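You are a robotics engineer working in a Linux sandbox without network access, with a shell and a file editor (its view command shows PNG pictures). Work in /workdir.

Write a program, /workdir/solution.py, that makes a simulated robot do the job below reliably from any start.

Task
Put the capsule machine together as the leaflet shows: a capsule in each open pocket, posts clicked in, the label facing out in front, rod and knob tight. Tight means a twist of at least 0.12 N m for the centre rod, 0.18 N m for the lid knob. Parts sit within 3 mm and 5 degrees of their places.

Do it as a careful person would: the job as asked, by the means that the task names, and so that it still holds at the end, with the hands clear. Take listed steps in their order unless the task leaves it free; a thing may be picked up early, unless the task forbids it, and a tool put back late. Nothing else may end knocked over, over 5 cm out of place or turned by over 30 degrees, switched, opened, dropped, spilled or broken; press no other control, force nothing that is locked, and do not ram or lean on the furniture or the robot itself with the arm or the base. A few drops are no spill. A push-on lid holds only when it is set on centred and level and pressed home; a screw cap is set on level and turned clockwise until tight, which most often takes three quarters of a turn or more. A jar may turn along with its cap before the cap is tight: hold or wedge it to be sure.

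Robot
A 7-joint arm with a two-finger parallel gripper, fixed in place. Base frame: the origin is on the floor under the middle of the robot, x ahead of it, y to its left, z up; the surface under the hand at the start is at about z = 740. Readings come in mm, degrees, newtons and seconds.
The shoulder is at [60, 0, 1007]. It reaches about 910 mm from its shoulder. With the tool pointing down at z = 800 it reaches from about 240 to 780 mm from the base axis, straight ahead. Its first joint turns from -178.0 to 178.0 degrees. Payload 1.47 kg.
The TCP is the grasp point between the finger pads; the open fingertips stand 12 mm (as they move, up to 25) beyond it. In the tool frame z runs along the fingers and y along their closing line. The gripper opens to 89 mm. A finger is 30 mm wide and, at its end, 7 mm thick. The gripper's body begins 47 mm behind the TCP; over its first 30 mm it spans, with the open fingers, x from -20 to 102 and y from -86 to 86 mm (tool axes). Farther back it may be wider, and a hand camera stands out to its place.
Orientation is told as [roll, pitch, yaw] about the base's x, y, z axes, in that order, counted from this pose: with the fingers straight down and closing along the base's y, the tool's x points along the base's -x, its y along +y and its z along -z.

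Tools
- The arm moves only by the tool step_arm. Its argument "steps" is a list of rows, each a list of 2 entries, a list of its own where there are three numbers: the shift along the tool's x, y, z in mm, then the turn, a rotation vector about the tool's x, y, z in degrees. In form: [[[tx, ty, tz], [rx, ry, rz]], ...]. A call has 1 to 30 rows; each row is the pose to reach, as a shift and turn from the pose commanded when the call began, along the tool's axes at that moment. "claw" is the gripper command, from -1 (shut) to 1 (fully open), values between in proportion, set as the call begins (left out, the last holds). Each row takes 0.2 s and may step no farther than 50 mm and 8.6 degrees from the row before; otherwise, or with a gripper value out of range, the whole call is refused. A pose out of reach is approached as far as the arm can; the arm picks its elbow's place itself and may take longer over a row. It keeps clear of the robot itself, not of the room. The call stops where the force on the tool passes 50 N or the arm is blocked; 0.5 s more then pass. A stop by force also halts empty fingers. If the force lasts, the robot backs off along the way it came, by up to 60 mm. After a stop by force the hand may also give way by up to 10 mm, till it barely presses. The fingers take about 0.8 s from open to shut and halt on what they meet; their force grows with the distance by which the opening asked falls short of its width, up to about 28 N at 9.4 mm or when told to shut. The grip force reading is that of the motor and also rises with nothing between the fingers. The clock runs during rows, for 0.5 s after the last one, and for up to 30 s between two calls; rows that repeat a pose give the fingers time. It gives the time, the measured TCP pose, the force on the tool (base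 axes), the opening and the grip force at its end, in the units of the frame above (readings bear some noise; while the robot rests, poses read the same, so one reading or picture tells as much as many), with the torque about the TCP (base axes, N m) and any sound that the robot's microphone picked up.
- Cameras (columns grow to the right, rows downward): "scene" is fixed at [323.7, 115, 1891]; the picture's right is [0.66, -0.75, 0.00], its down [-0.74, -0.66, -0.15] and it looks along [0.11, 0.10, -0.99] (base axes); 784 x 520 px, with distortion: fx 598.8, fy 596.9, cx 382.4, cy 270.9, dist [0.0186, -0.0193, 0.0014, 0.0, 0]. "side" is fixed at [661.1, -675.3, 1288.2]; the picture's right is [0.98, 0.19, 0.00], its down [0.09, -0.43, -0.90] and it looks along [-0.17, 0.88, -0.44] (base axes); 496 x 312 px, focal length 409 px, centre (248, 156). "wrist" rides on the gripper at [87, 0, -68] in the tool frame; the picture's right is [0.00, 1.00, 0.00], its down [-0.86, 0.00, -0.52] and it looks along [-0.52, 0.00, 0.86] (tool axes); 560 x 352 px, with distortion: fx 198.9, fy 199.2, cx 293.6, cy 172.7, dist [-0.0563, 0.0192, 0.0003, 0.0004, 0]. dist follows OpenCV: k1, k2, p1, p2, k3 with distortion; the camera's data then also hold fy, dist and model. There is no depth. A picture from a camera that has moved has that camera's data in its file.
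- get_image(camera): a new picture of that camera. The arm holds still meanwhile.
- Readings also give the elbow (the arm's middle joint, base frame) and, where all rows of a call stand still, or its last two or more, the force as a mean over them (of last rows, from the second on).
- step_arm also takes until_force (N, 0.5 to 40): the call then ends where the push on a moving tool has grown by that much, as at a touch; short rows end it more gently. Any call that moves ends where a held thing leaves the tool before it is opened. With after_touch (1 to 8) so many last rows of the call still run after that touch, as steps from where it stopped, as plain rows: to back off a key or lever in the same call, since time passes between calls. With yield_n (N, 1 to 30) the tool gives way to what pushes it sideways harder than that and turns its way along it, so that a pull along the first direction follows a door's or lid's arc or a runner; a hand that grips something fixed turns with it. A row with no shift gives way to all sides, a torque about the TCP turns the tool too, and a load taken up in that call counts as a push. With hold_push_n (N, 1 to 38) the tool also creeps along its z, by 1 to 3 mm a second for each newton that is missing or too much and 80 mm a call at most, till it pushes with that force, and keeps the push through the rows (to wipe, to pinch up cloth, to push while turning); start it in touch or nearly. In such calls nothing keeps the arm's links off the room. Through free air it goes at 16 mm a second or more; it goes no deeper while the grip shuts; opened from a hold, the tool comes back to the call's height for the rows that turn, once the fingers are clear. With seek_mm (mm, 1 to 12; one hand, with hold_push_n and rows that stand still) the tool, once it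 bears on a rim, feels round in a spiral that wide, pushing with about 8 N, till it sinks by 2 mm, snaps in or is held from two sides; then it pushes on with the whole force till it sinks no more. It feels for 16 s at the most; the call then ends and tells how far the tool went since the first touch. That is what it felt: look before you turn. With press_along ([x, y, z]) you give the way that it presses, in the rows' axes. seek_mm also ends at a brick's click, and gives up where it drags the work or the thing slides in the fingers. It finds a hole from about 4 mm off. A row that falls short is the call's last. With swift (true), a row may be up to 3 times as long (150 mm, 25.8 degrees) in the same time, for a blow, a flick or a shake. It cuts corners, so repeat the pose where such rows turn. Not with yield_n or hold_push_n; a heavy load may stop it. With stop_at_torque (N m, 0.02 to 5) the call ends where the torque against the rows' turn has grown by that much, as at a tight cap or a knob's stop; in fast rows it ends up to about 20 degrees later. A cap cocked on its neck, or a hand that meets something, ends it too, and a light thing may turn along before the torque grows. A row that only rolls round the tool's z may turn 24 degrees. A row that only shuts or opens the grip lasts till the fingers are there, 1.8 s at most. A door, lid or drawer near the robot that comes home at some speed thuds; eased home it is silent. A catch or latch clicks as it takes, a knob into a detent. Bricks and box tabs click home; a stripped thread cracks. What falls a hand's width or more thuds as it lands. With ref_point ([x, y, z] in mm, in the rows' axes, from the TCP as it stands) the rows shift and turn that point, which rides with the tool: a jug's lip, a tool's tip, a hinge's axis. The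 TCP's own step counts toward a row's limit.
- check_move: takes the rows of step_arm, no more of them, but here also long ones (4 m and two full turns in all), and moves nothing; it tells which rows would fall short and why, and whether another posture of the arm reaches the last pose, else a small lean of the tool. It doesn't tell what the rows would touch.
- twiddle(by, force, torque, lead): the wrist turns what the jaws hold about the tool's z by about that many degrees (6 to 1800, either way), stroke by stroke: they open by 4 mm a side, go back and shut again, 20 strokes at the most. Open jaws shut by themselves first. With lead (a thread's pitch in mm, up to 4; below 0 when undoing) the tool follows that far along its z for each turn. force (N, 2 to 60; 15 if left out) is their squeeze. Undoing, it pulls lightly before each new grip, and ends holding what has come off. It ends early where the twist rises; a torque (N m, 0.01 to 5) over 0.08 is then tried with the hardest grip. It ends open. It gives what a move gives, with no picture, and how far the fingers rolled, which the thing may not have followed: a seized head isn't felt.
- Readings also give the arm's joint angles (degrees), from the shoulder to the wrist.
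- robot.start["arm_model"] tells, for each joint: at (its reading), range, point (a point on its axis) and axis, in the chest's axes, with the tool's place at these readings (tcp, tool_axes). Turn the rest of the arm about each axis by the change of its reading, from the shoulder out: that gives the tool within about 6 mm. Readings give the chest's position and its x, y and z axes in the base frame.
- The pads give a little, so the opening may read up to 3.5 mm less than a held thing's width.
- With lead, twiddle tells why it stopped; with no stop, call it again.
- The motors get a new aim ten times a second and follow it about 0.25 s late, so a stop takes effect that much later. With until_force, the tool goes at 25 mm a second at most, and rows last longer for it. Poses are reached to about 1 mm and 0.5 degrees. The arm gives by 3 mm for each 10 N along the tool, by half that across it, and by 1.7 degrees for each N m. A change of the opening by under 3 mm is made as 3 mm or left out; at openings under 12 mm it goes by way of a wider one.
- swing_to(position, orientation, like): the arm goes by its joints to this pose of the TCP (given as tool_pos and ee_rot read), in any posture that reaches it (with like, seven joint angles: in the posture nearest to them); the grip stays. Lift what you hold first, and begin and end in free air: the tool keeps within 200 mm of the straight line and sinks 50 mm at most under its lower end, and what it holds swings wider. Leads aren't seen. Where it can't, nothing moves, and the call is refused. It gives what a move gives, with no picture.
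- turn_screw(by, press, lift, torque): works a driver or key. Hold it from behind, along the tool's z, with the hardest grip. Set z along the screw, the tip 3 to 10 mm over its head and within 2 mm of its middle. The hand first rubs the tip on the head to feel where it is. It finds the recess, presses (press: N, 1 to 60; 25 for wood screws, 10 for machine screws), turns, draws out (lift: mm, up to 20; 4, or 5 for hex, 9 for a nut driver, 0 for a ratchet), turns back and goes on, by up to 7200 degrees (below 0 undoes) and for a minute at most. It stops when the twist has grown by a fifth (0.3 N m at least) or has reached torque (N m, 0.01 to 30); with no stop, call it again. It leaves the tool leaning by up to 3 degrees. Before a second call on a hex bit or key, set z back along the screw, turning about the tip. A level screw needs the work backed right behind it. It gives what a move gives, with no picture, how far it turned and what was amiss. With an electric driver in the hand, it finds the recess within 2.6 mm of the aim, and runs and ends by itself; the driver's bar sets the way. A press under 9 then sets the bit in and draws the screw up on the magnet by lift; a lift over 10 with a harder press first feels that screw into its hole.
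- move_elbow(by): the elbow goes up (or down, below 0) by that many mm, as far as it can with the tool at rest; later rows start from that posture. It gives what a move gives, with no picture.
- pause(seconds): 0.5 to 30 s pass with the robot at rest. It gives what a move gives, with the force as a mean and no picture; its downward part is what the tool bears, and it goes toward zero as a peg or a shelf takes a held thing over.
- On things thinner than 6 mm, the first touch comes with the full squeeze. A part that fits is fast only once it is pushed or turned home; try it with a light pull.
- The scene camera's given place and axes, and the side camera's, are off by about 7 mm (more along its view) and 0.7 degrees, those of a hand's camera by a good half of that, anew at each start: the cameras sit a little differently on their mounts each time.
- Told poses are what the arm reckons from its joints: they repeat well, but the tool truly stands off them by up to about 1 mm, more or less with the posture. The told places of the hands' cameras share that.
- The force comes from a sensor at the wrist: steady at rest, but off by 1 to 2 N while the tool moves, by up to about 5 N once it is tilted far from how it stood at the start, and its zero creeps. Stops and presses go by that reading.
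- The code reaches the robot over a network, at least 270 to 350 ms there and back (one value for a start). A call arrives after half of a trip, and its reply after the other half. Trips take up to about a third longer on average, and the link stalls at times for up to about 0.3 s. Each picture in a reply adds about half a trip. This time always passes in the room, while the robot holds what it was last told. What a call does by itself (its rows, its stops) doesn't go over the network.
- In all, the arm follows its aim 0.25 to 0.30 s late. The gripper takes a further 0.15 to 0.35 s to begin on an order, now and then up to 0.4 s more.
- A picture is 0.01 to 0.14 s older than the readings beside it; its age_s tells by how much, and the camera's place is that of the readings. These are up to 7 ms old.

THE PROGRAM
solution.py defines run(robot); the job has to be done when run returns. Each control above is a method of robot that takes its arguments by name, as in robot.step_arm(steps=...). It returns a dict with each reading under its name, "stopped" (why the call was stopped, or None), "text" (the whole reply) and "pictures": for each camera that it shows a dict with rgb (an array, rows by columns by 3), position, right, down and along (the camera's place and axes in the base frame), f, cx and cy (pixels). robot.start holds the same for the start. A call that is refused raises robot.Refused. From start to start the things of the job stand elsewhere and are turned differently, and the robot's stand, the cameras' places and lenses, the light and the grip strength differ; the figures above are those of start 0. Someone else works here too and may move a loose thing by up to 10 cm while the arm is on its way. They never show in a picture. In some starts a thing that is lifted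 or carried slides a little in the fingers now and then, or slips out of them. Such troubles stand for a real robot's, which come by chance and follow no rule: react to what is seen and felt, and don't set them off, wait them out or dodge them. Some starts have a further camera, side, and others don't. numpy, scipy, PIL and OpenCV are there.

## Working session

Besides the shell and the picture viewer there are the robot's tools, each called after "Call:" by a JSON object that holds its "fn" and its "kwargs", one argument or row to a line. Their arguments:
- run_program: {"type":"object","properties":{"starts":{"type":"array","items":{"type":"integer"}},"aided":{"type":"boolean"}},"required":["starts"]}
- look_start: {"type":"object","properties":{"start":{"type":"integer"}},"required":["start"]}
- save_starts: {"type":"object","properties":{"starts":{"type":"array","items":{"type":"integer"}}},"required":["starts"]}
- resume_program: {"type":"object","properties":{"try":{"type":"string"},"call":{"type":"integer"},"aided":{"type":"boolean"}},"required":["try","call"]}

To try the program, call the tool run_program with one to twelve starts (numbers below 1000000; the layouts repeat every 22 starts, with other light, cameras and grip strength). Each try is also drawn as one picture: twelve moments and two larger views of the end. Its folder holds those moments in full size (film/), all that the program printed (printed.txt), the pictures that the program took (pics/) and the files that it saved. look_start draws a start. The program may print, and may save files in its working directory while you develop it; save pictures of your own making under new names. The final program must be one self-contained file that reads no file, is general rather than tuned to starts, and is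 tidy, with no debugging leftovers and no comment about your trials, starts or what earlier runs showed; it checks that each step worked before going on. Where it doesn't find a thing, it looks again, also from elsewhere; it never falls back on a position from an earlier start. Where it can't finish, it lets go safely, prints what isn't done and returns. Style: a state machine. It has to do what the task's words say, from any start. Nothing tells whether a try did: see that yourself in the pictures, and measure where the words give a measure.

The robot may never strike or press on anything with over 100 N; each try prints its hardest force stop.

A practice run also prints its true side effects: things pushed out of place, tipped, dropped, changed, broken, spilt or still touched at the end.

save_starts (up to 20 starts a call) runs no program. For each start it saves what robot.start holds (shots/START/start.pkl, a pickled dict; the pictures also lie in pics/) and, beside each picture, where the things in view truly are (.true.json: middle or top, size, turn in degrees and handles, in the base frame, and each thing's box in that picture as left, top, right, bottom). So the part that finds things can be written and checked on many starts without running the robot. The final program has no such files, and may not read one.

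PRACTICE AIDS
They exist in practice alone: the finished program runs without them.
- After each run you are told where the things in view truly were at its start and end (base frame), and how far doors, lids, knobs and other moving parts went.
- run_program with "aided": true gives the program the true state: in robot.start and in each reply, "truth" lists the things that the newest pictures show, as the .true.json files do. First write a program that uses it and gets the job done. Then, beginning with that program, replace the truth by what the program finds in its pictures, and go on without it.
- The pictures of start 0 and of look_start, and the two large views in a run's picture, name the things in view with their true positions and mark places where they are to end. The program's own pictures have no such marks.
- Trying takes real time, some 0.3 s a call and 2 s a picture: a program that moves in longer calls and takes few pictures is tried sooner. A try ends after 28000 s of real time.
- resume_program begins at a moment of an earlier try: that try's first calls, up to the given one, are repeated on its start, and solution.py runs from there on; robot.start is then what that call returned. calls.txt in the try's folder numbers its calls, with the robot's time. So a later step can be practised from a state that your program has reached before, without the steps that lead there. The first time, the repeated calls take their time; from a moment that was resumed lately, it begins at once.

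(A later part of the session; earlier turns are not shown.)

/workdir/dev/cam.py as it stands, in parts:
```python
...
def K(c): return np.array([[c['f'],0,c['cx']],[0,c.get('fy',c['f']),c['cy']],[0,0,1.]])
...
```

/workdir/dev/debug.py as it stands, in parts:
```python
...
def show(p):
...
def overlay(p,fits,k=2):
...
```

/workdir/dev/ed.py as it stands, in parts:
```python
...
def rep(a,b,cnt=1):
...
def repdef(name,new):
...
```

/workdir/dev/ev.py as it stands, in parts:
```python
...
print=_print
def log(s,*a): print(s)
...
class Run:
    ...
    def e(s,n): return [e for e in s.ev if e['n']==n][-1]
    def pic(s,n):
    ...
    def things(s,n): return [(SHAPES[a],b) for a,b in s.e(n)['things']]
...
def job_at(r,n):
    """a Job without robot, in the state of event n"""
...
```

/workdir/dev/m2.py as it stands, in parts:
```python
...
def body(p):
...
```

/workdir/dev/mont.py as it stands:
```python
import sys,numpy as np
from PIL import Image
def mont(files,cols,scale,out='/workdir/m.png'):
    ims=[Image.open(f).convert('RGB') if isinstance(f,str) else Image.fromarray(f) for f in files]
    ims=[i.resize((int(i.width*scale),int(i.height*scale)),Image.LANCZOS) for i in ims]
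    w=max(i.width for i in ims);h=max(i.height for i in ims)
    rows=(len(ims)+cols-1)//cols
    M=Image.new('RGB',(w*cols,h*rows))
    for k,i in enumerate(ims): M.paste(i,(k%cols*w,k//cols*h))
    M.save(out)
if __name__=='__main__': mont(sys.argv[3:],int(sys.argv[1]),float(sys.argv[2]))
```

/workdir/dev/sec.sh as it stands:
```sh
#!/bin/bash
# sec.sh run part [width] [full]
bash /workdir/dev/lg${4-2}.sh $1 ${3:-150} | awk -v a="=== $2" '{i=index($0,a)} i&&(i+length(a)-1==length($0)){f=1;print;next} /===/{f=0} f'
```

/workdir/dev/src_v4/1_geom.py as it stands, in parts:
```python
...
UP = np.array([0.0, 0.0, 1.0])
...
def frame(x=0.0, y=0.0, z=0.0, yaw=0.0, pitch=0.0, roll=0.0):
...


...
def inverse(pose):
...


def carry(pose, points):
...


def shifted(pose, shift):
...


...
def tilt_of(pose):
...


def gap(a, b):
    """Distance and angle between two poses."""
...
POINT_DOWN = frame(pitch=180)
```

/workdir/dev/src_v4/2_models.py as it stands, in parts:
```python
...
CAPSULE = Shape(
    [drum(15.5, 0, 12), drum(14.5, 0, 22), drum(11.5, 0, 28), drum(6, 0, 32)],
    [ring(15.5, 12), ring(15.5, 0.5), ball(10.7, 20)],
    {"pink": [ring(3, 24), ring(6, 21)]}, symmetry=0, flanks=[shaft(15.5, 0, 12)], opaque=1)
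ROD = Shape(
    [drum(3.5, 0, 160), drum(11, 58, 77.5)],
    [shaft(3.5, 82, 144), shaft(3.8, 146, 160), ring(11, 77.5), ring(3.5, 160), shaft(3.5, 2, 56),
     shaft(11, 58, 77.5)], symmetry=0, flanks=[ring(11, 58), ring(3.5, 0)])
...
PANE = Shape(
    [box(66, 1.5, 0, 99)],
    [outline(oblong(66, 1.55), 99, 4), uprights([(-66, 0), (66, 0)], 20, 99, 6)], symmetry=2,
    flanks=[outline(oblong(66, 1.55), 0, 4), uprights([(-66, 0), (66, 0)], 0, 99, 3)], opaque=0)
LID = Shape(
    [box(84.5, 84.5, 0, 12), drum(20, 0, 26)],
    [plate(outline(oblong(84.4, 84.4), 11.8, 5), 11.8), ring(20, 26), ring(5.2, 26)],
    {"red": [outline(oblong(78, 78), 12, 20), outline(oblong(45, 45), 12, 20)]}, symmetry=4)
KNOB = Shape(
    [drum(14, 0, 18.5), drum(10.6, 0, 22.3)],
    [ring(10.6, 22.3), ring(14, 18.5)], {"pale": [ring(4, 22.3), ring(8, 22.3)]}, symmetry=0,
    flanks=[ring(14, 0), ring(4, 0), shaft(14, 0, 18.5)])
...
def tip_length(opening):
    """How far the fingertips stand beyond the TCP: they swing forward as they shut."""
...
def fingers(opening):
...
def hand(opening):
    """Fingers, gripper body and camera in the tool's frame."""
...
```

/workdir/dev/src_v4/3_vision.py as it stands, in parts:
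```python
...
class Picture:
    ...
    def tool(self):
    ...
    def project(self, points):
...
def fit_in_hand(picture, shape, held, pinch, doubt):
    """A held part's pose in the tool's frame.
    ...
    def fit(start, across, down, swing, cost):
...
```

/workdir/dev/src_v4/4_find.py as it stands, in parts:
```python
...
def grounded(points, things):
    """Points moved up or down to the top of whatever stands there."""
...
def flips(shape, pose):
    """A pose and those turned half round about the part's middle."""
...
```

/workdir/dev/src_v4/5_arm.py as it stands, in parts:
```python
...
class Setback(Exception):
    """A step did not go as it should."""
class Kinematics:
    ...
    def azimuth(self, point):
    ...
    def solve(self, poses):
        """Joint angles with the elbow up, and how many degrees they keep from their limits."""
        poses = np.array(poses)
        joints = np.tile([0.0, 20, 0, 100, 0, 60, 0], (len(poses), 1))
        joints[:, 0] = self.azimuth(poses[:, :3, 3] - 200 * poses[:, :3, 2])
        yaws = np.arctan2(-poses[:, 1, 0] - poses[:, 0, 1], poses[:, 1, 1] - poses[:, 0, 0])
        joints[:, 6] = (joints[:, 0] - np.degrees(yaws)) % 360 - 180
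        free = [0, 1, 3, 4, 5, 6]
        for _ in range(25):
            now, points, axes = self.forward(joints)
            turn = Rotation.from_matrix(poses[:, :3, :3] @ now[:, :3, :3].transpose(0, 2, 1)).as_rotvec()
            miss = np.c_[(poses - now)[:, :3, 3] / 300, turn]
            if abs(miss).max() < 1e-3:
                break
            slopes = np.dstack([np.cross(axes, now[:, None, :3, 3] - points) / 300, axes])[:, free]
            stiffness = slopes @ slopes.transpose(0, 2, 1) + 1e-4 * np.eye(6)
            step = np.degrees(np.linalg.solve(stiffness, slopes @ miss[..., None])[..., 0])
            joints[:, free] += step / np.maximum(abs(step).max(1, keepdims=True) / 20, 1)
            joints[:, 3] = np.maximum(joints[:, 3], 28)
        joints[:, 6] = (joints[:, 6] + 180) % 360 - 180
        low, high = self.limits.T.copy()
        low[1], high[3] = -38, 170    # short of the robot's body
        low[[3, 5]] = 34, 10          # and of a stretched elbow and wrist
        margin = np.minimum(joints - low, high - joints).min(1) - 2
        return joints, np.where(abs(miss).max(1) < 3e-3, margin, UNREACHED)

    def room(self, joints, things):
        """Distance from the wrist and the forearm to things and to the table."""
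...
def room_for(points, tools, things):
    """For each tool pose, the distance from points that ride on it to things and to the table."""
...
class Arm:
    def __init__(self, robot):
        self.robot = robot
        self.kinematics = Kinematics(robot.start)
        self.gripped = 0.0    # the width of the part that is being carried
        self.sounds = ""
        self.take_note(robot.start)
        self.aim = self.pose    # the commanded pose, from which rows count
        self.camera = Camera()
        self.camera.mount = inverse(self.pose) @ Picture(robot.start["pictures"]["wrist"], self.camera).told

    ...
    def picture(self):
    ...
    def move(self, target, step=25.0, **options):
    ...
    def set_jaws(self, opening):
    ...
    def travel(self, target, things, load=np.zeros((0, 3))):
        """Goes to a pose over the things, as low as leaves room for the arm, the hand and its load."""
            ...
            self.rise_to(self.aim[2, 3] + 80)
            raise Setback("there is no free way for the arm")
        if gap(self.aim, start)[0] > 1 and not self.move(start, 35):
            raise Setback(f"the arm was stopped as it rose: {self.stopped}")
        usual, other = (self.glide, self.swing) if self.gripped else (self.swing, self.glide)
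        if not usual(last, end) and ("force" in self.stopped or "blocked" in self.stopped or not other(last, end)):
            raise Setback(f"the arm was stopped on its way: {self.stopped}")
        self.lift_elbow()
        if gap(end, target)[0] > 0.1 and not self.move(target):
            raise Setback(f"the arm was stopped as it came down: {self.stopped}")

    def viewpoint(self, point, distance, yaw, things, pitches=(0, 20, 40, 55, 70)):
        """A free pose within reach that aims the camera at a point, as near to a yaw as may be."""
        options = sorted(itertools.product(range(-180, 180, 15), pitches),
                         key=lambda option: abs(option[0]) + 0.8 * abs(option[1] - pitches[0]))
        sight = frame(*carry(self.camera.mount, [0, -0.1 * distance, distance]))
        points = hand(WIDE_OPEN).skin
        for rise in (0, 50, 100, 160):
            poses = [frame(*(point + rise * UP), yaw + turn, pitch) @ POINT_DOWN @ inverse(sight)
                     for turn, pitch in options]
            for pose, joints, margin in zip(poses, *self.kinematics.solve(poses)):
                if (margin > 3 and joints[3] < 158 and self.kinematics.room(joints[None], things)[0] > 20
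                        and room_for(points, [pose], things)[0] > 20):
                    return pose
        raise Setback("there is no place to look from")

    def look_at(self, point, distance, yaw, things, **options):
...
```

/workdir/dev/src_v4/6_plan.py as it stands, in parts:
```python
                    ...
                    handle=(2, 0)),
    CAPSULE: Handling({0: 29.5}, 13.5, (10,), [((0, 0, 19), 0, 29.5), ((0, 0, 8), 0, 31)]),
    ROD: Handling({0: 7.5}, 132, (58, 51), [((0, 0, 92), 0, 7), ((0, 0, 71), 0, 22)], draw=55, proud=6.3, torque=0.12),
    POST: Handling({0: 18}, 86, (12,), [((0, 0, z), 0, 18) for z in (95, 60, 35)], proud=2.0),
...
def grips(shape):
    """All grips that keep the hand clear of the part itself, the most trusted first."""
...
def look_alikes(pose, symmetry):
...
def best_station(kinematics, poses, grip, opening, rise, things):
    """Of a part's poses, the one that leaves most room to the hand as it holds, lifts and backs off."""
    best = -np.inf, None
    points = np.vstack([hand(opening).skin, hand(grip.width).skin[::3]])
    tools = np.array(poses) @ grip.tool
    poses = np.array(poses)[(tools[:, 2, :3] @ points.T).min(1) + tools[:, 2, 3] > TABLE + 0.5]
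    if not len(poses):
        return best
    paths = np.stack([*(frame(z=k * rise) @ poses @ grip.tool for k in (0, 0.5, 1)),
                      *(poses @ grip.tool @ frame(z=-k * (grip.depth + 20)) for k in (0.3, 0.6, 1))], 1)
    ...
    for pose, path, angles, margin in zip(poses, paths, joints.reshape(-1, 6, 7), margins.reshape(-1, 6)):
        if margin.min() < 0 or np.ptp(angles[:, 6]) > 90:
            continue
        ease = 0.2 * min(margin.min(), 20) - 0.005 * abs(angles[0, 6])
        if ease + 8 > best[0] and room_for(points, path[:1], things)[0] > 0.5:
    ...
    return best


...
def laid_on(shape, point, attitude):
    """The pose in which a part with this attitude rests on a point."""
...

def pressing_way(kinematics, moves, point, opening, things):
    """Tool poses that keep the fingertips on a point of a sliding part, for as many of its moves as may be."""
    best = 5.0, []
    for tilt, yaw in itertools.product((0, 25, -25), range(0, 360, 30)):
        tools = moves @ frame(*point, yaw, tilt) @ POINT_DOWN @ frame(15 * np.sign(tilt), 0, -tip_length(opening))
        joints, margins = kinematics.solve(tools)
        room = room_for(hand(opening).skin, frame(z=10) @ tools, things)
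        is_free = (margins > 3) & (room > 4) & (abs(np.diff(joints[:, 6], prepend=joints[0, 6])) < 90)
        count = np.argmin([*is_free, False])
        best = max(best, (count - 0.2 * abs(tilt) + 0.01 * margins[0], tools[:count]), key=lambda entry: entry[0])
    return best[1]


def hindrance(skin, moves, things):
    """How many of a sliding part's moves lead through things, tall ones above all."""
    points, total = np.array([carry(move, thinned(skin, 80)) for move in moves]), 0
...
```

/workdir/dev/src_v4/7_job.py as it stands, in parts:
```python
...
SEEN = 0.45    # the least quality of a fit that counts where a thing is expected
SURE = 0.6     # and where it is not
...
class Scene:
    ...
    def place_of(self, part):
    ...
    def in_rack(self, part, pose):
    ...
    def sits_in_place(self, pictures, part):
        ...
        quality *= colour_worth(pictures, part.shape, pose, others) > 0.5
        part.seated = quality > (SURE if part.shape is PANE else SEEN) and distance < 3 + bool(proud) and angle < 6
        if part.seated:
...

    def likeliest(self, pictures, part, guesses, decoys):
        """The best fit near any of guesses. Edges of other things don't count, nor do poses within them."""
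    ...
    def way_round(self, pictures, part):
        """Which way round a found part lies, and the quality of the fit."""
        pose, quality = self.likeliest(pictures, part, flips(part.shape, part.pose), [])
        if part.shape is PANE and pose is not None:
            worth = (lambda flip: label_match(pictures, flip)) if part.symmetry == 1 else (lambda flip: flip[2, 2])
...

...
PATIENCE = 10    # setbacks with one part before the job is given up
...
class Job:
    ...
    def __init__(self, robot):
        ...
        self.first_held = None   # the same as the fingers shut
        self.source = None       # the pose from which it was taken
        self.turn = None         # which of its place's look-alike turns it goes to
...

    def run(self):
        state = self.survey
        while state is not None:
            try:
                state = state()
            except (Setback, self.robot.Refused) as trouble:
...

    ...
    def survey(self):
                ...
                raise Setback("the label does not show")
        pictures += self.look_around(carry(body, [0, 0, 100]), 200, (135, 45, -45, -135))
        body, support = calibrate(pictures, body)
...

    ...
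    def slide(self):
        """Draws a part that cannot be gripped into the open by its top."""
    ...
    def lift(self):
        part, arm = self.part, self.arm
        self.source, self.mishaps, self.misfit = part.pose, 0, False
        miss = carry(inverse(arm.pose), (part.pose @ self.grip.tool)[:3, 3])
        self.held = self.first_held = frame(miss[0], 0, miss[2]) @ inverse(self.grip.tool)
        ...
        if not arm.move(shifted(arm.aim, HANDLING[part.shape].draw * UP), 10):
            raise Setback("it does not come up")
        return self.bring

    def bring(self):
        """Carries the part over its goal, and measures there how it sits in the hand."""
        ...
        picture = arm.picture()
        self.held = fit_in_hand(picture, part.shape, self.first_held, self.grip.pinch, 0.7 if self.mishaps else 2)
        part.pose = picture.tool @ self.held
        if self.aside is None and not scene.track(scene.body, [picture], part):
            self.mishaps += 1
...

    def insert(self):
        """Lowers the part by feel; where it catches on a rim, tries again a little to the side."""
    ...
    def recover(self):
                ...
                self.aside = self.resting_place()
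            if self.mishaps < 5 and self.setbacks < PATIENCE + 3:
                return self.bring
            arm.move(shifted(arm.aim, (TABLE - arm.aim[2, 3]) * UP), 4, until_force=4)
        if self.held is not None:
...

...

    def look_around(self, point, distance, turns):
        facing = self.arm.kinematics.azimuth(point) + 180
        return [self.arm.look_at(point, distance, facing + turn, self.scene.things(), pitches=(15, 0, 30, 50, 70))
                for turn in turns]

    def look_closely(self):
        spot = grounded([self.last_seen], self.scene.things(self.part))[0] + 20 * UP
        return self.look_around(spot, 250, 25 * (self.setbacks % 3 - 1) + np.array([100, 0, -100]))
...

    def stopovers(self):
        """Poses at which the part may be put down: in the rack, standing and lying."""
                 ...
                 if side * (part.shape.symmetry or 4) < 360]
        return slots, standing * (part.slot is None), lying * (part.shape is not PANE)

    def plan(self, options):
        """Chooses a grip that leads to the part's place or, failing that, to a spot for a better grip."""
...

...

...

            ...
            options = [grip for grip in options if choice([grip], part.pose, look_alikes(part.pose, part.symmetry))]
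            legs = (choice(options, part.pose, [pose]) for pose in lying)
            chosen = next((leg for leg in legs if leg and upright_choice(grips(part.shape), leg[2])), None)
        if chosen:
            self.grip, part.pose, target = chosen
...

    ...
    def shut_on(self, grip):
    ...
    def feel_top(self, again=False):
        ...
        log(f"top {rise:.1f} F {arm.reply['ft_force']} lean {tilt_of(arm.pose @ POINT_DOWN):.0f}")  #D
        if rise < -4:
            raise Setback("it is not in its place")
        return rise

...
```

View /workdir/m.png

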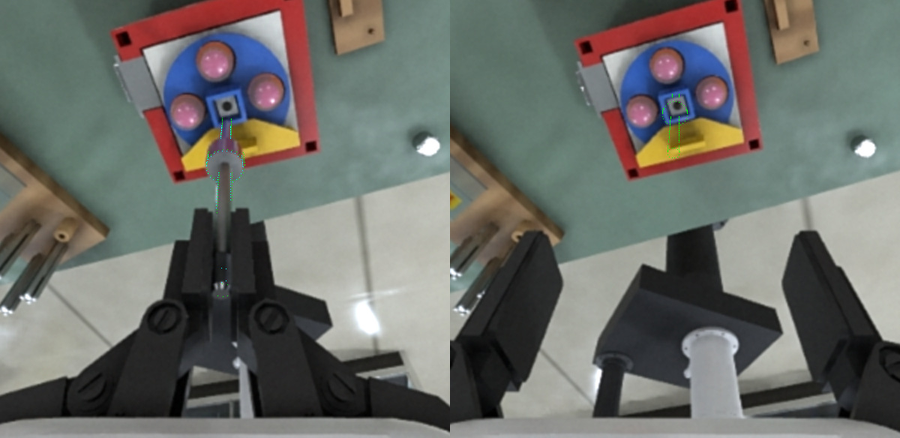

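```bash
cd /workdir
f(){ grep -v "SETBACK\|confirm\|slid \[" | sed 's/ M \[.*//' | cut -c1-135; }
bash dev/sec.sh 030_start39 "plain pane 2" 170 | f | grep -A100 raised | awk '!/sunk/ || ++n%9==1' | head -24; echo; bash dev/sec.sh 030_start43 "capsule 1" 170 | f | sed -n 6,24p; echo;  bash dev/sec.sh 030_start41 "lid knob" 170 | f | head -12; grep -h -A12 "=== centre rod" runs/0[23]0_*/log.txt | grep "placed q" | awk '{printf "%s ",$4}'
```

```text
614@1434 raised F [.4, 1, -.8]
615@1437 grip w 3.6 F [1.2, .8, 1.1] miss [-.6 -.8  .1]
621@1452 inhand q -.00 [0 0 0 / 0 0 0] slid q -.17 [0 0 10.8 / 0 0 0] w 2.9
624@1458 sunk [-2.1 -2.3 112.3 / -.6 0 .2] F [.3, .9, -.1]
plain pane 2: it does not go in
682@1559 inhand q -.00 [0 0 0 / 0 0 0] slid q -.06 [0 0 -12 / 0 0 0] w 2.9
plain pane 2: it does not go in
plain pane 2: the arm was stopped as it came down: 
742@1672   ! step_arm stops so far: 1, the hardest at 53 N | the force on the tool passed its limit at 53 N (the readings are from afte
plain pane 2: the arm was stopped as it came down: 
plain pane 2: the arm was stopped as it rose: 
764@1722 search .24 .38 .60 [453 243.8 762.1 / 88.4 .2 92.8]
plain pane 2: there is no way to grip it
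782@1783 search .40 .56 .52 [455.4 216.5 769 / -92.9 3.2 -86.6]
plain pane 2: what looked like it is something else
794@1824 search .28 .64 .49 [551.2 250.4 766.8 / -92.2 1.8 93.8]
plain pane 2: what looked like it is something else
794@1824 SKIPPED plain pane 2

capsule 1: it slipped out of the fingers
139@284 search .31 .81 [409.8 -517.7 758.7 / 122.1 -76.2 -94.4]
139@284 plan grip [15.8 0 32.5 / 0 75 0] pinch [-9. 19.] [314.2 -697.8 740 / 0 0 45]
143@308 close q .76 change [-.7 -.5 -.3 / -2.7 -1.3 .1] at [410.4 -517.9 758.4 / 177.7 -81.2 -153.5]
143@308 plan grip [-17.7 0 8 / 0 -90 0] pinch [ . 18.] [427.9 -496.3 755.5 / 7.7 90 0]
148@339 grip w 31.3 F [.7, -.2, 2.3] miss [-.1 -.9  .5]
155@353 inhand q .50 [.5 0 .4 / 0 0 0] slid q .63 [.1 0 1.5 / 0 0 0] w 31.3
157@358 sunk [-2.6 .4 -.5 / .3 .3 0] F [.4, 0, .5]
capsule 1: it was put down for a new grip
173@388 search .74 .79 [429.3 -496.3 757.9 / -176.8 -81 -11.4]
173@388 plan grip [-17.7 0 8 / 0 -90 0] pinch [ . 18.] [427.9 -496.3 755.5 / 7.7 90 0]
177@413 close q .74 change [-.4 -.1 .7 / -.3 -3.7 0] at [429.9 -496.5 757.9 / 179.6 84.6 171.4]
177@413 plan grip [-17.7 0 8 / 0 -90 0] pinch [ . 18.] [427.9 -496.3 755.5 / 7.7 90 0]
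181@435 grip w 31.3 F [.1, -.1, 0] miss [ .3 -.   .2]
184@438 inhand q .51 [.1 .2 .1 / 0 0 0] slid q .56 [.1 -.1 -.8 / 0 -3.1 0] w 31.3
186@445 sunk [-.8 -.1 .1 / -.1 -.2 0] F [.2, 0, 0]
capsule 1: it was put down for a new grip
202@474 search .81 [429.8 -499.8 755.9 / -180 83.8 174.1]
202@474 plan grip [-17.7 0 8 / 0 -90 0] pinch [ . 18.] [427.9 -496.3 755.5 / 7.7 90 0]

746@1764 === lid knob
752@1776 tip q .85 [.1 -.9 -.8 / 0 0 0]
752@1776 plan grip [0 0 28.8 / 0 0 0] pinch [ . 16.] 
755@1784 close q .84 change [.2 .8 0 / 0 0 0] at [622.5 21.1 740 / 0 0 -180]
759@1792 grip w 27.2 F [-.1, 0, 1.4] miss [-.3 -.1 -.3]
762@1799   ! step_arm heard: thud | the held thing left the tool
lid knob: it slipped out of the fingers
777@1825 placed q .29 [2.1 .4 2.2 / 0 0 0]
777@1825 search .40 .43 .58 [521.8 670.5 759.9 / -29.3 51 .9]
lid knob: what looked like it is something else
796@1874 placed q .35 [-.1 1 0 / 0 0 0]
796@1874 search .37 .67 .58 [637.3 295.5 752.4 / -88 45.9 -115.7]
0.85 0.82 0.51 
```

```bash
cd /workdir && python3 - <<'EOF'
import cv2,numpy as np
ims=[cv2.imread(f'runs/030_start{s}/film.png')[600:] for s in (41,60)]
cv2.imwrite('m.png',np.vstack(ims))
EOF
```

```text
(no output)
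```

View /workdir/m.png

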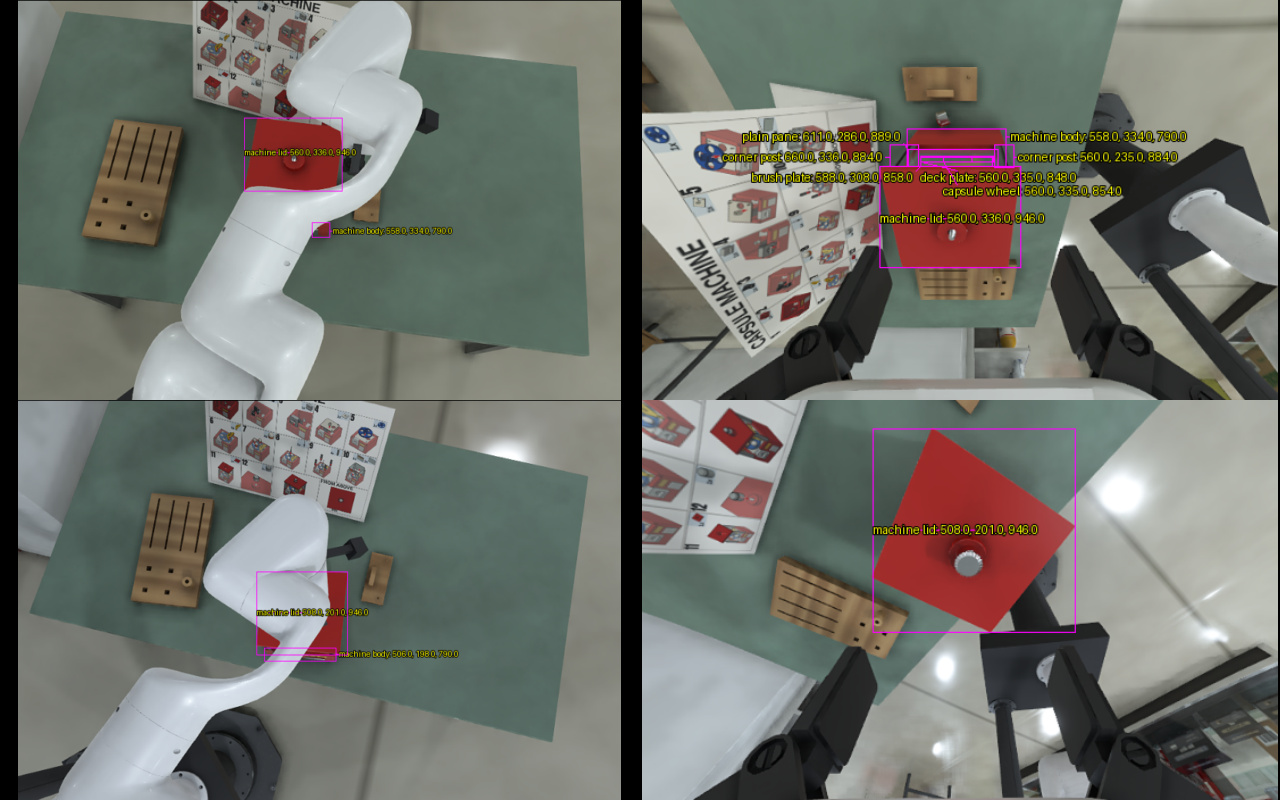

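```bash
cd /workdir && grep -n "^CAPSULE = " -A4 dev/src/2_models.py; grep -n "^KNOB = " -A4 dev/src/2_models.py; grep -n "^ROD = " -A5 dev/src/2_models.py; grep -h "def fit_in_hand" -A32 dev/src/*.py | cut -c1-170; bash dev/sec.sh 030_start41 "lid knob" 100 | grep "search\|confirm" | head -12; cat > /tmp/q.py <<'EOF'
import sys;sys.path.insert(0,'/workdir/dev')
from ev import *
r=Run('030_start55');e=r.e(172);T=e['truth'];T=T['things'] if isinstance(T,dict) else T;print({t['name'] for t in T})
r=Run('030_start62');n=[e['n'] for e in r.ev if e['part']=='lid'][0];j=job_at(r,n);j.part.pose=[e for e in r.ev if e['part']=='lid' and e['tag']=='confirm'][0]['fits'][0][1];K=j.arm.kinematics;print(show(j.part.pose),K.shoulder);oth=j.scene.things(j.part)
for g in grips(LID):
    a=best_station(K,look_alikes(j.part.pose,2),g,g.wide,25,oth)[0]
    if a>-99: print(show(g.tool@POINT_DOWN),round(a,1),best_station(K,look_alikes(j.scene.place_of(j.part),2),g,g.loose,54,oth)[0],best_station(K,look_alikes(j.scene.place_of(j.part),4),g,g.loose,54,oth)[0])
EOF
python3 /tmp/q.py
```

```text
172:CAPSULE = Shape(
173-    [drum(15.5, 0, 12), drum(14.5, 0, 22), drum(11.5, 0, 28), drum(6, 0, 32)],
174-    [ring(15.5, 12), ring(15.5, 0.5), ball(10.7, 20)],
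175-    {"pink": [ring(3, 24), ring(6, 21)]}, symmetry=0, flanks=[shaft(15.5, 0, 12)], opaque=1)
176-ROD = Shape(
193:KNOB = Shape(
194-    [drum(14, 0, 18.5), drum(10.6, 0, 22.3)],
195-    [ring(10.6, 22.3), ring(14, 18.5)], {"pale": [ring(4, 22.3), ring(8, 22.3)]}, symmetry=0,
196-    flanks=[ring(14, 0), ring(4, 0), shaft(14, 0, 18.5)])
197-RACK = Shape(
176:ROD = Shape(
177-    [drum(3.5, 0, 160), drum(11, 58, 77.5)],
178-    [shaft(3.5, 82, 144), shaft(3.8, 146, 160), ring(11, 77.5), ring(3.5, 160), shaft(3.5, 2, 56),
179-     shaft(11, 58, 77.5)], symmetry=0, flanks=[ring(11, 58), ring(3.5, 0)])
180-POST = Shape(
181-    [box(8.5, 8.5, 12, 112), box(5, 5, 0, 12)],
def fit_in_hand(picture, shape, held, pinch, doubt):
    """A held part's pose in the tool's frame.

    One view tells little along its line of sight. So a move between the pads is believed only
    where it fits clearly better than none, and a slide downward most readily."""
    gripped, axes = picture.tool @ held, picture.tool @ pinch
    axes = axes @ frame(pitch=np.degrees(np.arctan2(axes[2, 0], axes[2, 2])))
    is_broad = shape in (MECHANISM, DECK, WHEEL, BRUSH, LID)
    crosswise = abs(shape.all_edges[:, 3:6] @ held[1, :3]) > 0.5
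    drawn = shape if is_broad else shape.drawn_as(shape.all_edges[crosswise & (shape.all_edges[:, 6] == 0)])

    def fit(start, across, down, swing, cost):
        spread = (across, 0.5, down, 0.2, swing, 0.2 * bool(shape.symmetry))
        pose, quality = refine([picture], drawn, start, spread, axes=axes, reaches=(2, 1.5, 1.2))
        change = inverse(axes) @ pose @ inverse(gripped) @ axes
        cost += abs(np.r_[change[[0, 2], 3], turn_of(change)[1]]) @ [0.02, 0.004, 0.008]
        return pose, quality - doubt * cost

    pose, worth = fit(gripped, 1, 0.5, 0.7, 0) if is_broad else fit(gripped, 0.3, 0.3, 0.1, 0)
    swung = [axes @ frame(pitch=pitch) @ inverse(axes) @ gripped for pitch in range(-30, 31)]
    fits = [fit(start, 0.3 + across, 2, swing, 0.03 + 0.12 * max(across, swing))
            for across, (starts, swing) in itertools.product((0, 1), (([gripped], 0.1), (swung, 1)))
            for start in search(picture, drawn, starts, 12, 4, (axes[:3, [0, 2]] * [across, 1]).T)]
    slid, slid_worth = max(fits, key=lambda entry: entry[1], default=(pose, 0))
    log(f"inhand q {worth:.2f} {show(inverse(axes) @ pose @ inverse(gripped) @ axes)} slid q {slid_worth:.2f} {show(inverse(axes) @ slid @ inverse(gripped) @ axes)} w {pi
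    if shape is not PANE and slid_worth > max(worth, 0.45):
        return inverse(picture.tool) @ slid
    return inverse(picture.tool) @ pose if is_broad and worth > 0.55 else held


777@1825 search .40 .43 .58 [521.8 670.5 759.9 / -29.3 51 .9]
784@1851 confirm .38 [522.8 679.7 757.1 / 11.8 -44.9 -177]
796@1874 search .37 .67 .58 [637.3 295.5 752.4 / -88 45.9 -115.7]
805@1905 confirm .52 [641.6 293 751.7 / 82.4 -45.6 69.1]
818@1929 search .32 .44 .39 [671.2 268.3 756.4 / -48.7 -57.4 17.1]
827@1962 confirm .37 [672.1 270 759.3 / 46.6 58.4 -161.1]
840@1985 search .24 .41 .34 [641 290 764.6 / -132.9 13.6 -124.9]
851@2024 confirm .41 [643.5 290.7 764 / -133.5 13.5 -125.1]
864@2047 search .22 .36 .27 [644.4 373.4 950.7 / 65.2 6.5 122.4]
871@2073 confirm .00 False
883@2094 search .20 .37 .45 [554 620.7 757.4 / 20.3 -38.6 174.2]
892@2124 confirm .43 [559.1 627.6 753 / -30.5 33.8 -2.1]
{'brush plate', 'plain pane', 'deck plate', 'front pane', 'coin drawer', 'coin mechanism', 'capsule wheel', 'corner post', 'machine body', 'toy capsule', 'machine lid'}
[920.9 115.2 740.0 / 0.0 0.0 46.2] [  60.      0.11 1006.8 ]
```

```bash
cd /workdir && cat > /tmp/q.py <<'EOF'
import sys;sys.path.insert(0,'/workdir/dev')
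from ev import *
r=Run('030_start62');n=[e['n'] for e in r.ev if e['part']=='lid'][0];j=job_at(r,n);j.part.pose=[e for e in r.ev if e['part']=='lid' and e['tag']=='confirm'][0]['fits'][0][1];K=j.arm.kinematics;oth=j.scene.things(j.part)
R=[]
for g in grips(LID):
    for p in look_alikes(j.part.pose,2):
        q,m=K.solve([p@g.tool,frame(z=25)@p@g.tool]);R.append((round(m.min()),round(tilt_of(g.tool@POINT_DOWN)),q[0].round(),K.room(q,oth).min().round(),room_for(hand(g.wide).skin,[p@g.tool],oth).round()))
for x in sorted(R,key=lambda x:-x[0])[:5]: print(x)
print(max(x[1] for x in R))
r=Run('030_start41');E=[e for e in r.ev if e['tag']=='confirm' and 796<e['n']<=805];ims=[]
for e in E:
    p=r.pic(e['n']);po=e['fits'][0][1];c=p.project(carry(po,KNOB.middle)[None])[0].astype(int)
    for fits in ([],[(KNOB,po)]):
        im=overlay(p,fits,5);ims.append(im[5*(c[1]-24):5*(c[1]+24),5*(c[0]-24):5*(c[0]+24),::-1])
cv2.imwrite('/workdir/m.png',np.hstack(ims))
EOF
python3 /tmp/q.py
```

```text
(3, 45, array([ 8., 81.,  0., 39.,  7., 16., -8.]), np.float64(45.0), array([15.]))
(-6, 50, array([  8.,  79.,   0.,  46.,  14.,   6., -15.]), np.float64(45.0), array([15.]))
(-13, 55, array([ 11.,  80.,   0.,  46.,  38.,  -1., -37.]), np.float64(45.0), array([15.]))
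(-999, 0, array([  8.,  68.,   0., 133.,   0., 267., 141.]), np.float64(-74.0), array([16.]))
(-999, 0, array([  8.,  68.,   0., 133.,   0., 267., -39.]), np.float64(-74.0), array([16.]))
60
```

View /workdir/m.png

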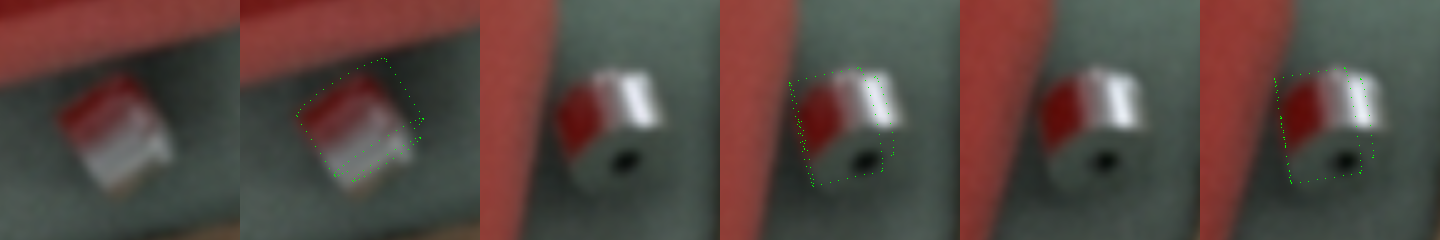

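```bash
cd /workdir && cat > /tmp/e.py <<'EOF'
import sys; sys.path.insert(0,'/workdir/dev')
from ed import *
# 1 pressing way
repdef('pressing_way','''def pressing_way(kinematics, moves, point, opening, things):
    """Tool poses that keep the fingertips on a point of a sliding part, for as many of its moves as may be."""
    best = -np.inf, []
    for tilt, yaw in itertools.product((0, 25, -25, 45, -45), range(0, 360, 30 if opening else 15)):
        tools = moves @ frame(*point, yaw, tilt) @ POINT_DOWN @ frame(15 * np.sign(tilt), 0, -tip_length(opening))
        joints, margins = kinematics.solve(tools)
        if margins[:5].min() < 0:
            continue
        room = np.minimum(room_for(hand(opening).skin, frame(z=10) @ tools, things), kinematics.room(joints, things) - 12)
        is_free = (margins > 0) & (room > np.clip(room[0] - 1, 2, 10))
        count = np.argmin([*is_free & (abs(np.diff(joints[:, 6], prepend=joints[0, 6])) < 90), False])
        worth = count - 0.2 * abs(tilt) + 0.5 * min(room[0], 12) + 0.2 * min(margins[0], 10)
        best = (worth, tools[:count]) if count >= min(len(moves), 5) and worth > best[0] else best
    return best[1]
''')
# 3 rod
rep('''132, (58, 51), [''','''132, (58, 51, 37), [''')
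rep('''(SURE if part.shape is PANE else SEEN)''','''(SURE if part.shape in (PANE, ROD) else SEEN)''')
rep('''        if rise < -4:
''','''        if rise < -4:
            self.misfit = True
''')
# 4 capsule
rep('''[((0, 0, 19), 0, 29.5), ((0, 0, 8), 0, 31)]''','''[((0, 0, z), 0, 29.5 if z > 18 else 31) for z in (8, 12, 16, 19)]''')
# reach
rep('''        low[[3, 5]] = 34, 10  ''','''        low[[3, 5]] = 33, 7   ''')
rep('''        if margin.min() < 0 or np.ptp''','''        if margin.min() < -1.5 or np.ptp''')
rep('''ease = 0.2 * min(margin.min(), 20) -''','''ease = np.interp(margin.min(), [-1.5, 3, 20], [-6, 0.5, 4]) -''')
# 5 distinct views
rep('''    def viewpoint(self, point, distance, yaw, things, pitches=(0, 20, 40, 55, 70)):
        """A free pose within reach that aims the camera at a point, as near to a yaw as may be."""''','''    def viewpoint(self, point, distance, yaw, things, pitches=(0, 20, 40, 55, 70), unlike=()):
        """A free pose that aims the camera at a point, as near to a yaw as may be and unlike some pictures."""''')
rep('''                        and room_for(points, [pose], things)[0] > 20):''','''                        and room_for(points, [pose], things)[0] > 20
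                        and (rise > 100 or all(gap(pose @ self.camera.mount, p.pose)[0] > 60 for p in unlike))):''')
repdef('look_around','''    def look_around(self, point, distance, turns):
        facing, pictures = self.arm.kinematics.azimuth(point) + 180, []
        for turn in turns:
            pictures.append(self.arm.look_at(point, distance, facing + turn, self.scene.things(),
                                             pitches=(15, 0, 30, 50, 70), unlike=pictures))
        return pictures
''')
rep('''        pose, quality = self.likeliest(pictures, part, flips(part.shape, part.pose), [])
''','''        guesses = flips(part.shape, part.pose)
        if part.shape in (KNOB, CAPSULE):    # they look much the same from all sides
            ground = grounded([carry(part.pose, part.shape.middle)], self.things(part))[0]
            attitudes = [frame(), frame(pitch=180), *(frame(yaw=yaw, pitch=90) for yaw in range(0, 360, 30))]
            guesses += [laid_on(part.shape, ground, attitude) for attitude in attitudes]
        pose, quality = self.likeliest(pictures, part, guesses, [])
''')
# 6 settle
rep('''def fit_in_hand(picture, shape, held, pinch, doubt):''','''def fit_in_hand(picture, shape, held, pinch, doubt, may_sink):''')
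rep('''    fits = [fit(start, 0.3 + across, 2, swing,''','''    fits = [fit(start, 0.3 + across, 2 if may_sink else 0.5, swing,''')
rep('''(axes[:3, [0, 2]] * [across, 1]).T)]''','''(axes[:3, [0, 2]] * [across, may_sink]).T)]''')
rep('''        self.held = fit_in_hand(picture, part.shape, self.first_held, self.grip.pinch, 0.7 if self.mishaps else 2)
        part.pose = picture.tool @ self.held
''','''        doubt = 0.7 if self.mishaps or self.is_felt else 2
        self.held = fit_in_hand(picture, part.shape, self.first_held, self.grip.pinch, doubt, not self.is_felt)
        part.pose = picture.tool @ self.held
        if part.slot is not None and not self.is_felt and gap(self.held, self.first_held)[0] > 3:
            return self.settle
''')
rep('''    def bring(self):''','''    def settle(self):
        """Sets the foot of a long part on the table, to feel how far it has slid in the fingers.
        A pane, which then stands square by itself, is gripped anew."""
        part, arm, others = self.part, self.arm, self.scene.things(self.part)
        pose = best_station(arm.kinematics, self.stopovers(True)[1], self.grip, self.grip.loose, 45, others)[1]
        self.is_felt = True
        if pose is None:
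            return self.bring
        target = pose @ inverse(self.first_held)
        arm.travel(shifted(target, 45 * UP), others, carry(self.held, part.shape.skin))
        for _ in range(2):
            arm.move(shifted(target, -12 * UP), 2, until_force=3.5)
        log(f"settled {(arm.pose - target)[2, 3]:.1f} fit {show(inverse(self.first_held) @ self.held)}")  #D
        if part.shape is PANE:
            arm.gripped = 0.0
            arm.set_jaws(self.grip.loose)
            arm.move(target, 4, until_force=6)
            self.shut_on(self.grip)
            arm.gripped = arm.opening
        self.held = self.first_held = self.first_held @ frame(z=(target - arm.pose)[2, 3])
        arm.move(shifted(arm.aim, 25 * UP), 10)
        return self.bring

    def bring(self):''')
rep('''        self.source, self.mishaps, self.misfit = part.pose, 0, False
''','''        self.source, self.mishaps, self.misfit, self.is_felt = part.pose, 0, False, False
''')
rep('''            raise Setback("it does not come up")
        return self.bring
''','''            raise Setback("it does not come up")
        return self.settle if part.shape is PANE and not self.scene.in_rack(part, self.source) else self.bring
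''')
rep('''        self.source = None       # the pose''','''        self.is_felt = False     # its height in the fingers has been felt since
        self.source = None       # the pose''')
rep('''            if self.mishaps < 5 and self.setbacks < PATIENCE + 3:
                return self.bring
''','''            if self.mishaps < 5 and self.setbacks < PATIENCE + 3:
                return self.settle if self.part.slot is not None and self.mishaps % 2 else self.bring
''')
rep('''    def stopovers(self):''','''    def stopovers(self, is_held=False):''')
rep('''standing * (part.slot is None), lying''','''standing * (is_held or part.slot is None), lying''')
# 7 wary descents
rep('''        if gap(end, target)[0] > 0.1 and not self.move(target):
''','''        care = {"until_force": 15} if self.is_wary else {}
        if gap(end, target)[0] > 0.1 and not self.move(target, **care):
''')
rep('''        self.sounds = ""
        self.take_note''','''        self.sounds = ""
        self.is_wary = False    # things may not be where they are believed to be
        self.take_note''')
rep('''        while state is not None:
            try:''','''        while state is not None:
            self.arm.is_wary = self.setbacks > 0
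            try:''')
# 8 no repeat of the same lying stopover
rep('''for pose in lying)
''','''for pose in lying
                    if gap(pose, part.pose)[0] > 40 or pose[:3, 2] @ part.pose[:3, 2] < 0.9)
''')
EOF
python3 /tmp/e.py; grep -h "^def search" -A22 dev/src/*.py;  grep -h "^def locate" -A14 dev/src/*.py; grep -h "^def resting_poses" -A10 dev/src/*.py; cat > /tmp/q.py <<'EOF'
import sys;sys.path.insert(0,'/workdir/dev')
from ev import *
def last(run,part,tag,k=0):
    r=Run(run);ns=sorted({e['n'] for e in r.ev if e['part']==part and e['tag']==tag});E=[e for e in r.ev if e['part']==part and e['tag']==tag]
    e=E[k];j=job_at(r,e['n']);j.part.pose=e['fits'][0][1];return r,j,E
r,j,E=last('030_start62','lid','confirm');print('lid',j.plan(grips(LID)))
r,j,E=last('030_start43','capsule 1','confirm',4);print('capsule',j.plan(grips(CAPSULE)))
r,j,E=last('030_start43','capsule 1','confirm',0);print('capsule',j.plan(grips(CAPSULE)))
for run in ('030_start60','030_start62'):
    r,j,E=last(run,'post 2','confirm');print(show(inverse(j.scene.body.pose)@j.part.pose))
    j.drag=lambda o,t,op,pu:print([len(pressing_way(j.arm.kinematics,m,t,op,j.scene.things(j.part))) for m in o[:3]])
    try: j.slide()
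    except Setback: pass
r,j,E=last('030_start41','lid knob','confirm',3);j.scene.way_round([r.pic(e['n']) for e in E[3:6]],j.part)
EOF
python3 /tmp/q.py
```

```text
def search(picture, shape, poses, span, keep=3, plane=np.eye(3)[:2]):
    """Slides each pose by up to span within plane and returns those that match the picture best."""
    middle = carry(poses[0], [0, 0, shape.height])
    pixel = 1 / np.linalg.norm(picture.project(middle + plane) - picture.project(middle), axis=1).max()
    count = int(np.clip(span / (1.5 * pixel), 1, 10))
    steps = np.linspace(-span, span, 2 * count + 1)
    shifts = np.array(list(itertools.product(steps, steps))) @ plane
    moves = (shifts @ picture.pose[:3, :3])[:, None].astype(np.float32)

    def score(image, points, *layer):
        pixels = picture.pixels(points.astype(np.float32) + moves)
        shown = picture.lookup(picture.clear, pixels) > 0
        return np.where(shown, picture.lookup(image, pixels, *layer), 0.3).mean(1)

    ranked = []
    for pose in poses:
        to_camera = inverse(picture.pose) @ pose
        points, directions = (thinned(rows, 100) for rows in visible_edges(picture, shape, pose))
        if len(points) < 6:
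            continue
        normals = outline_in(picture, to_camera, points, directions)[1]
        layer = np.round(np.arctan2(normals[:, 1], normals[:, 0]) / np.pi * DIRECTIONS).astype(int)
        total = score(picture.edge_maps, carry(to_camera, points), layer % DIRECTIONS)
def locate(pictures, shape, poses, span, spread=(5, 5, 0, 0, 0, 5), others=(), keep=3):
    """The best fit near any of poses, searched in the first picture, and its quality from 0 to 1."""
    best = poses[0], 0.0
    for start in search(pictures[0], shape, poses, span, keep):
        pose, quality = refine(pictures, shape, start, spread, others)
        quality *= colour_worth(pictures, shape, pose, others)
        if quality > best[1]:
            best = pose, quality
    return best


def all_turns(shape, point, z=TABLE):
    """Upright poses at a point that cover every way a thing can be turned."""
    step = np.clip(500 / shape.radius, 3, 10)
    turns = np.arange(0, 360 / shape.symmetry, step) if shape.symmetry else [0]
def resting_poses(shape, point):
    """The ways in which a thing may lie at a point, and how far a fit may stray from them."""
    if shape is not BRUSH:
        return all_turns(shape, point), ON_TABLE
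    leans = [frame(z=z, pitch=pitch) @ frame(z=-19) for z, pitch in ((15, -26), (22, 0), (19, 28))]
    return [pose @ lean for pose in all_turns(shape, point) for lean in leans], ANY_WAY


def table_outline(pictures):
    corners = []
    for picture in pictures:
lid False
plan grip [-17.7 0.0 8.0 / 0.0 -90.0 0.0] pinch [ 0. 18.] [538.2 390.7 755.5 / -85.0 90.0 0.0]
capsule True
plan grip [15.8 0.0 32.5 / 0.0 75.0 0.0] pinch [-9. 19.] [314.2 -697.8 740.0 / 0.0 0.0 45.0]
capsule True
[-156.7 60.4 10.3 / -90.7 -2.4 -68.8]
[7, 7, 0]
[-144.1 -24.0 10.6 / -91.1 10.6 -143.1]
[7, 7, 7]
confirm 0.57 [641.7 292.9 752.4 / -0.0 86.1 -27.8]
```

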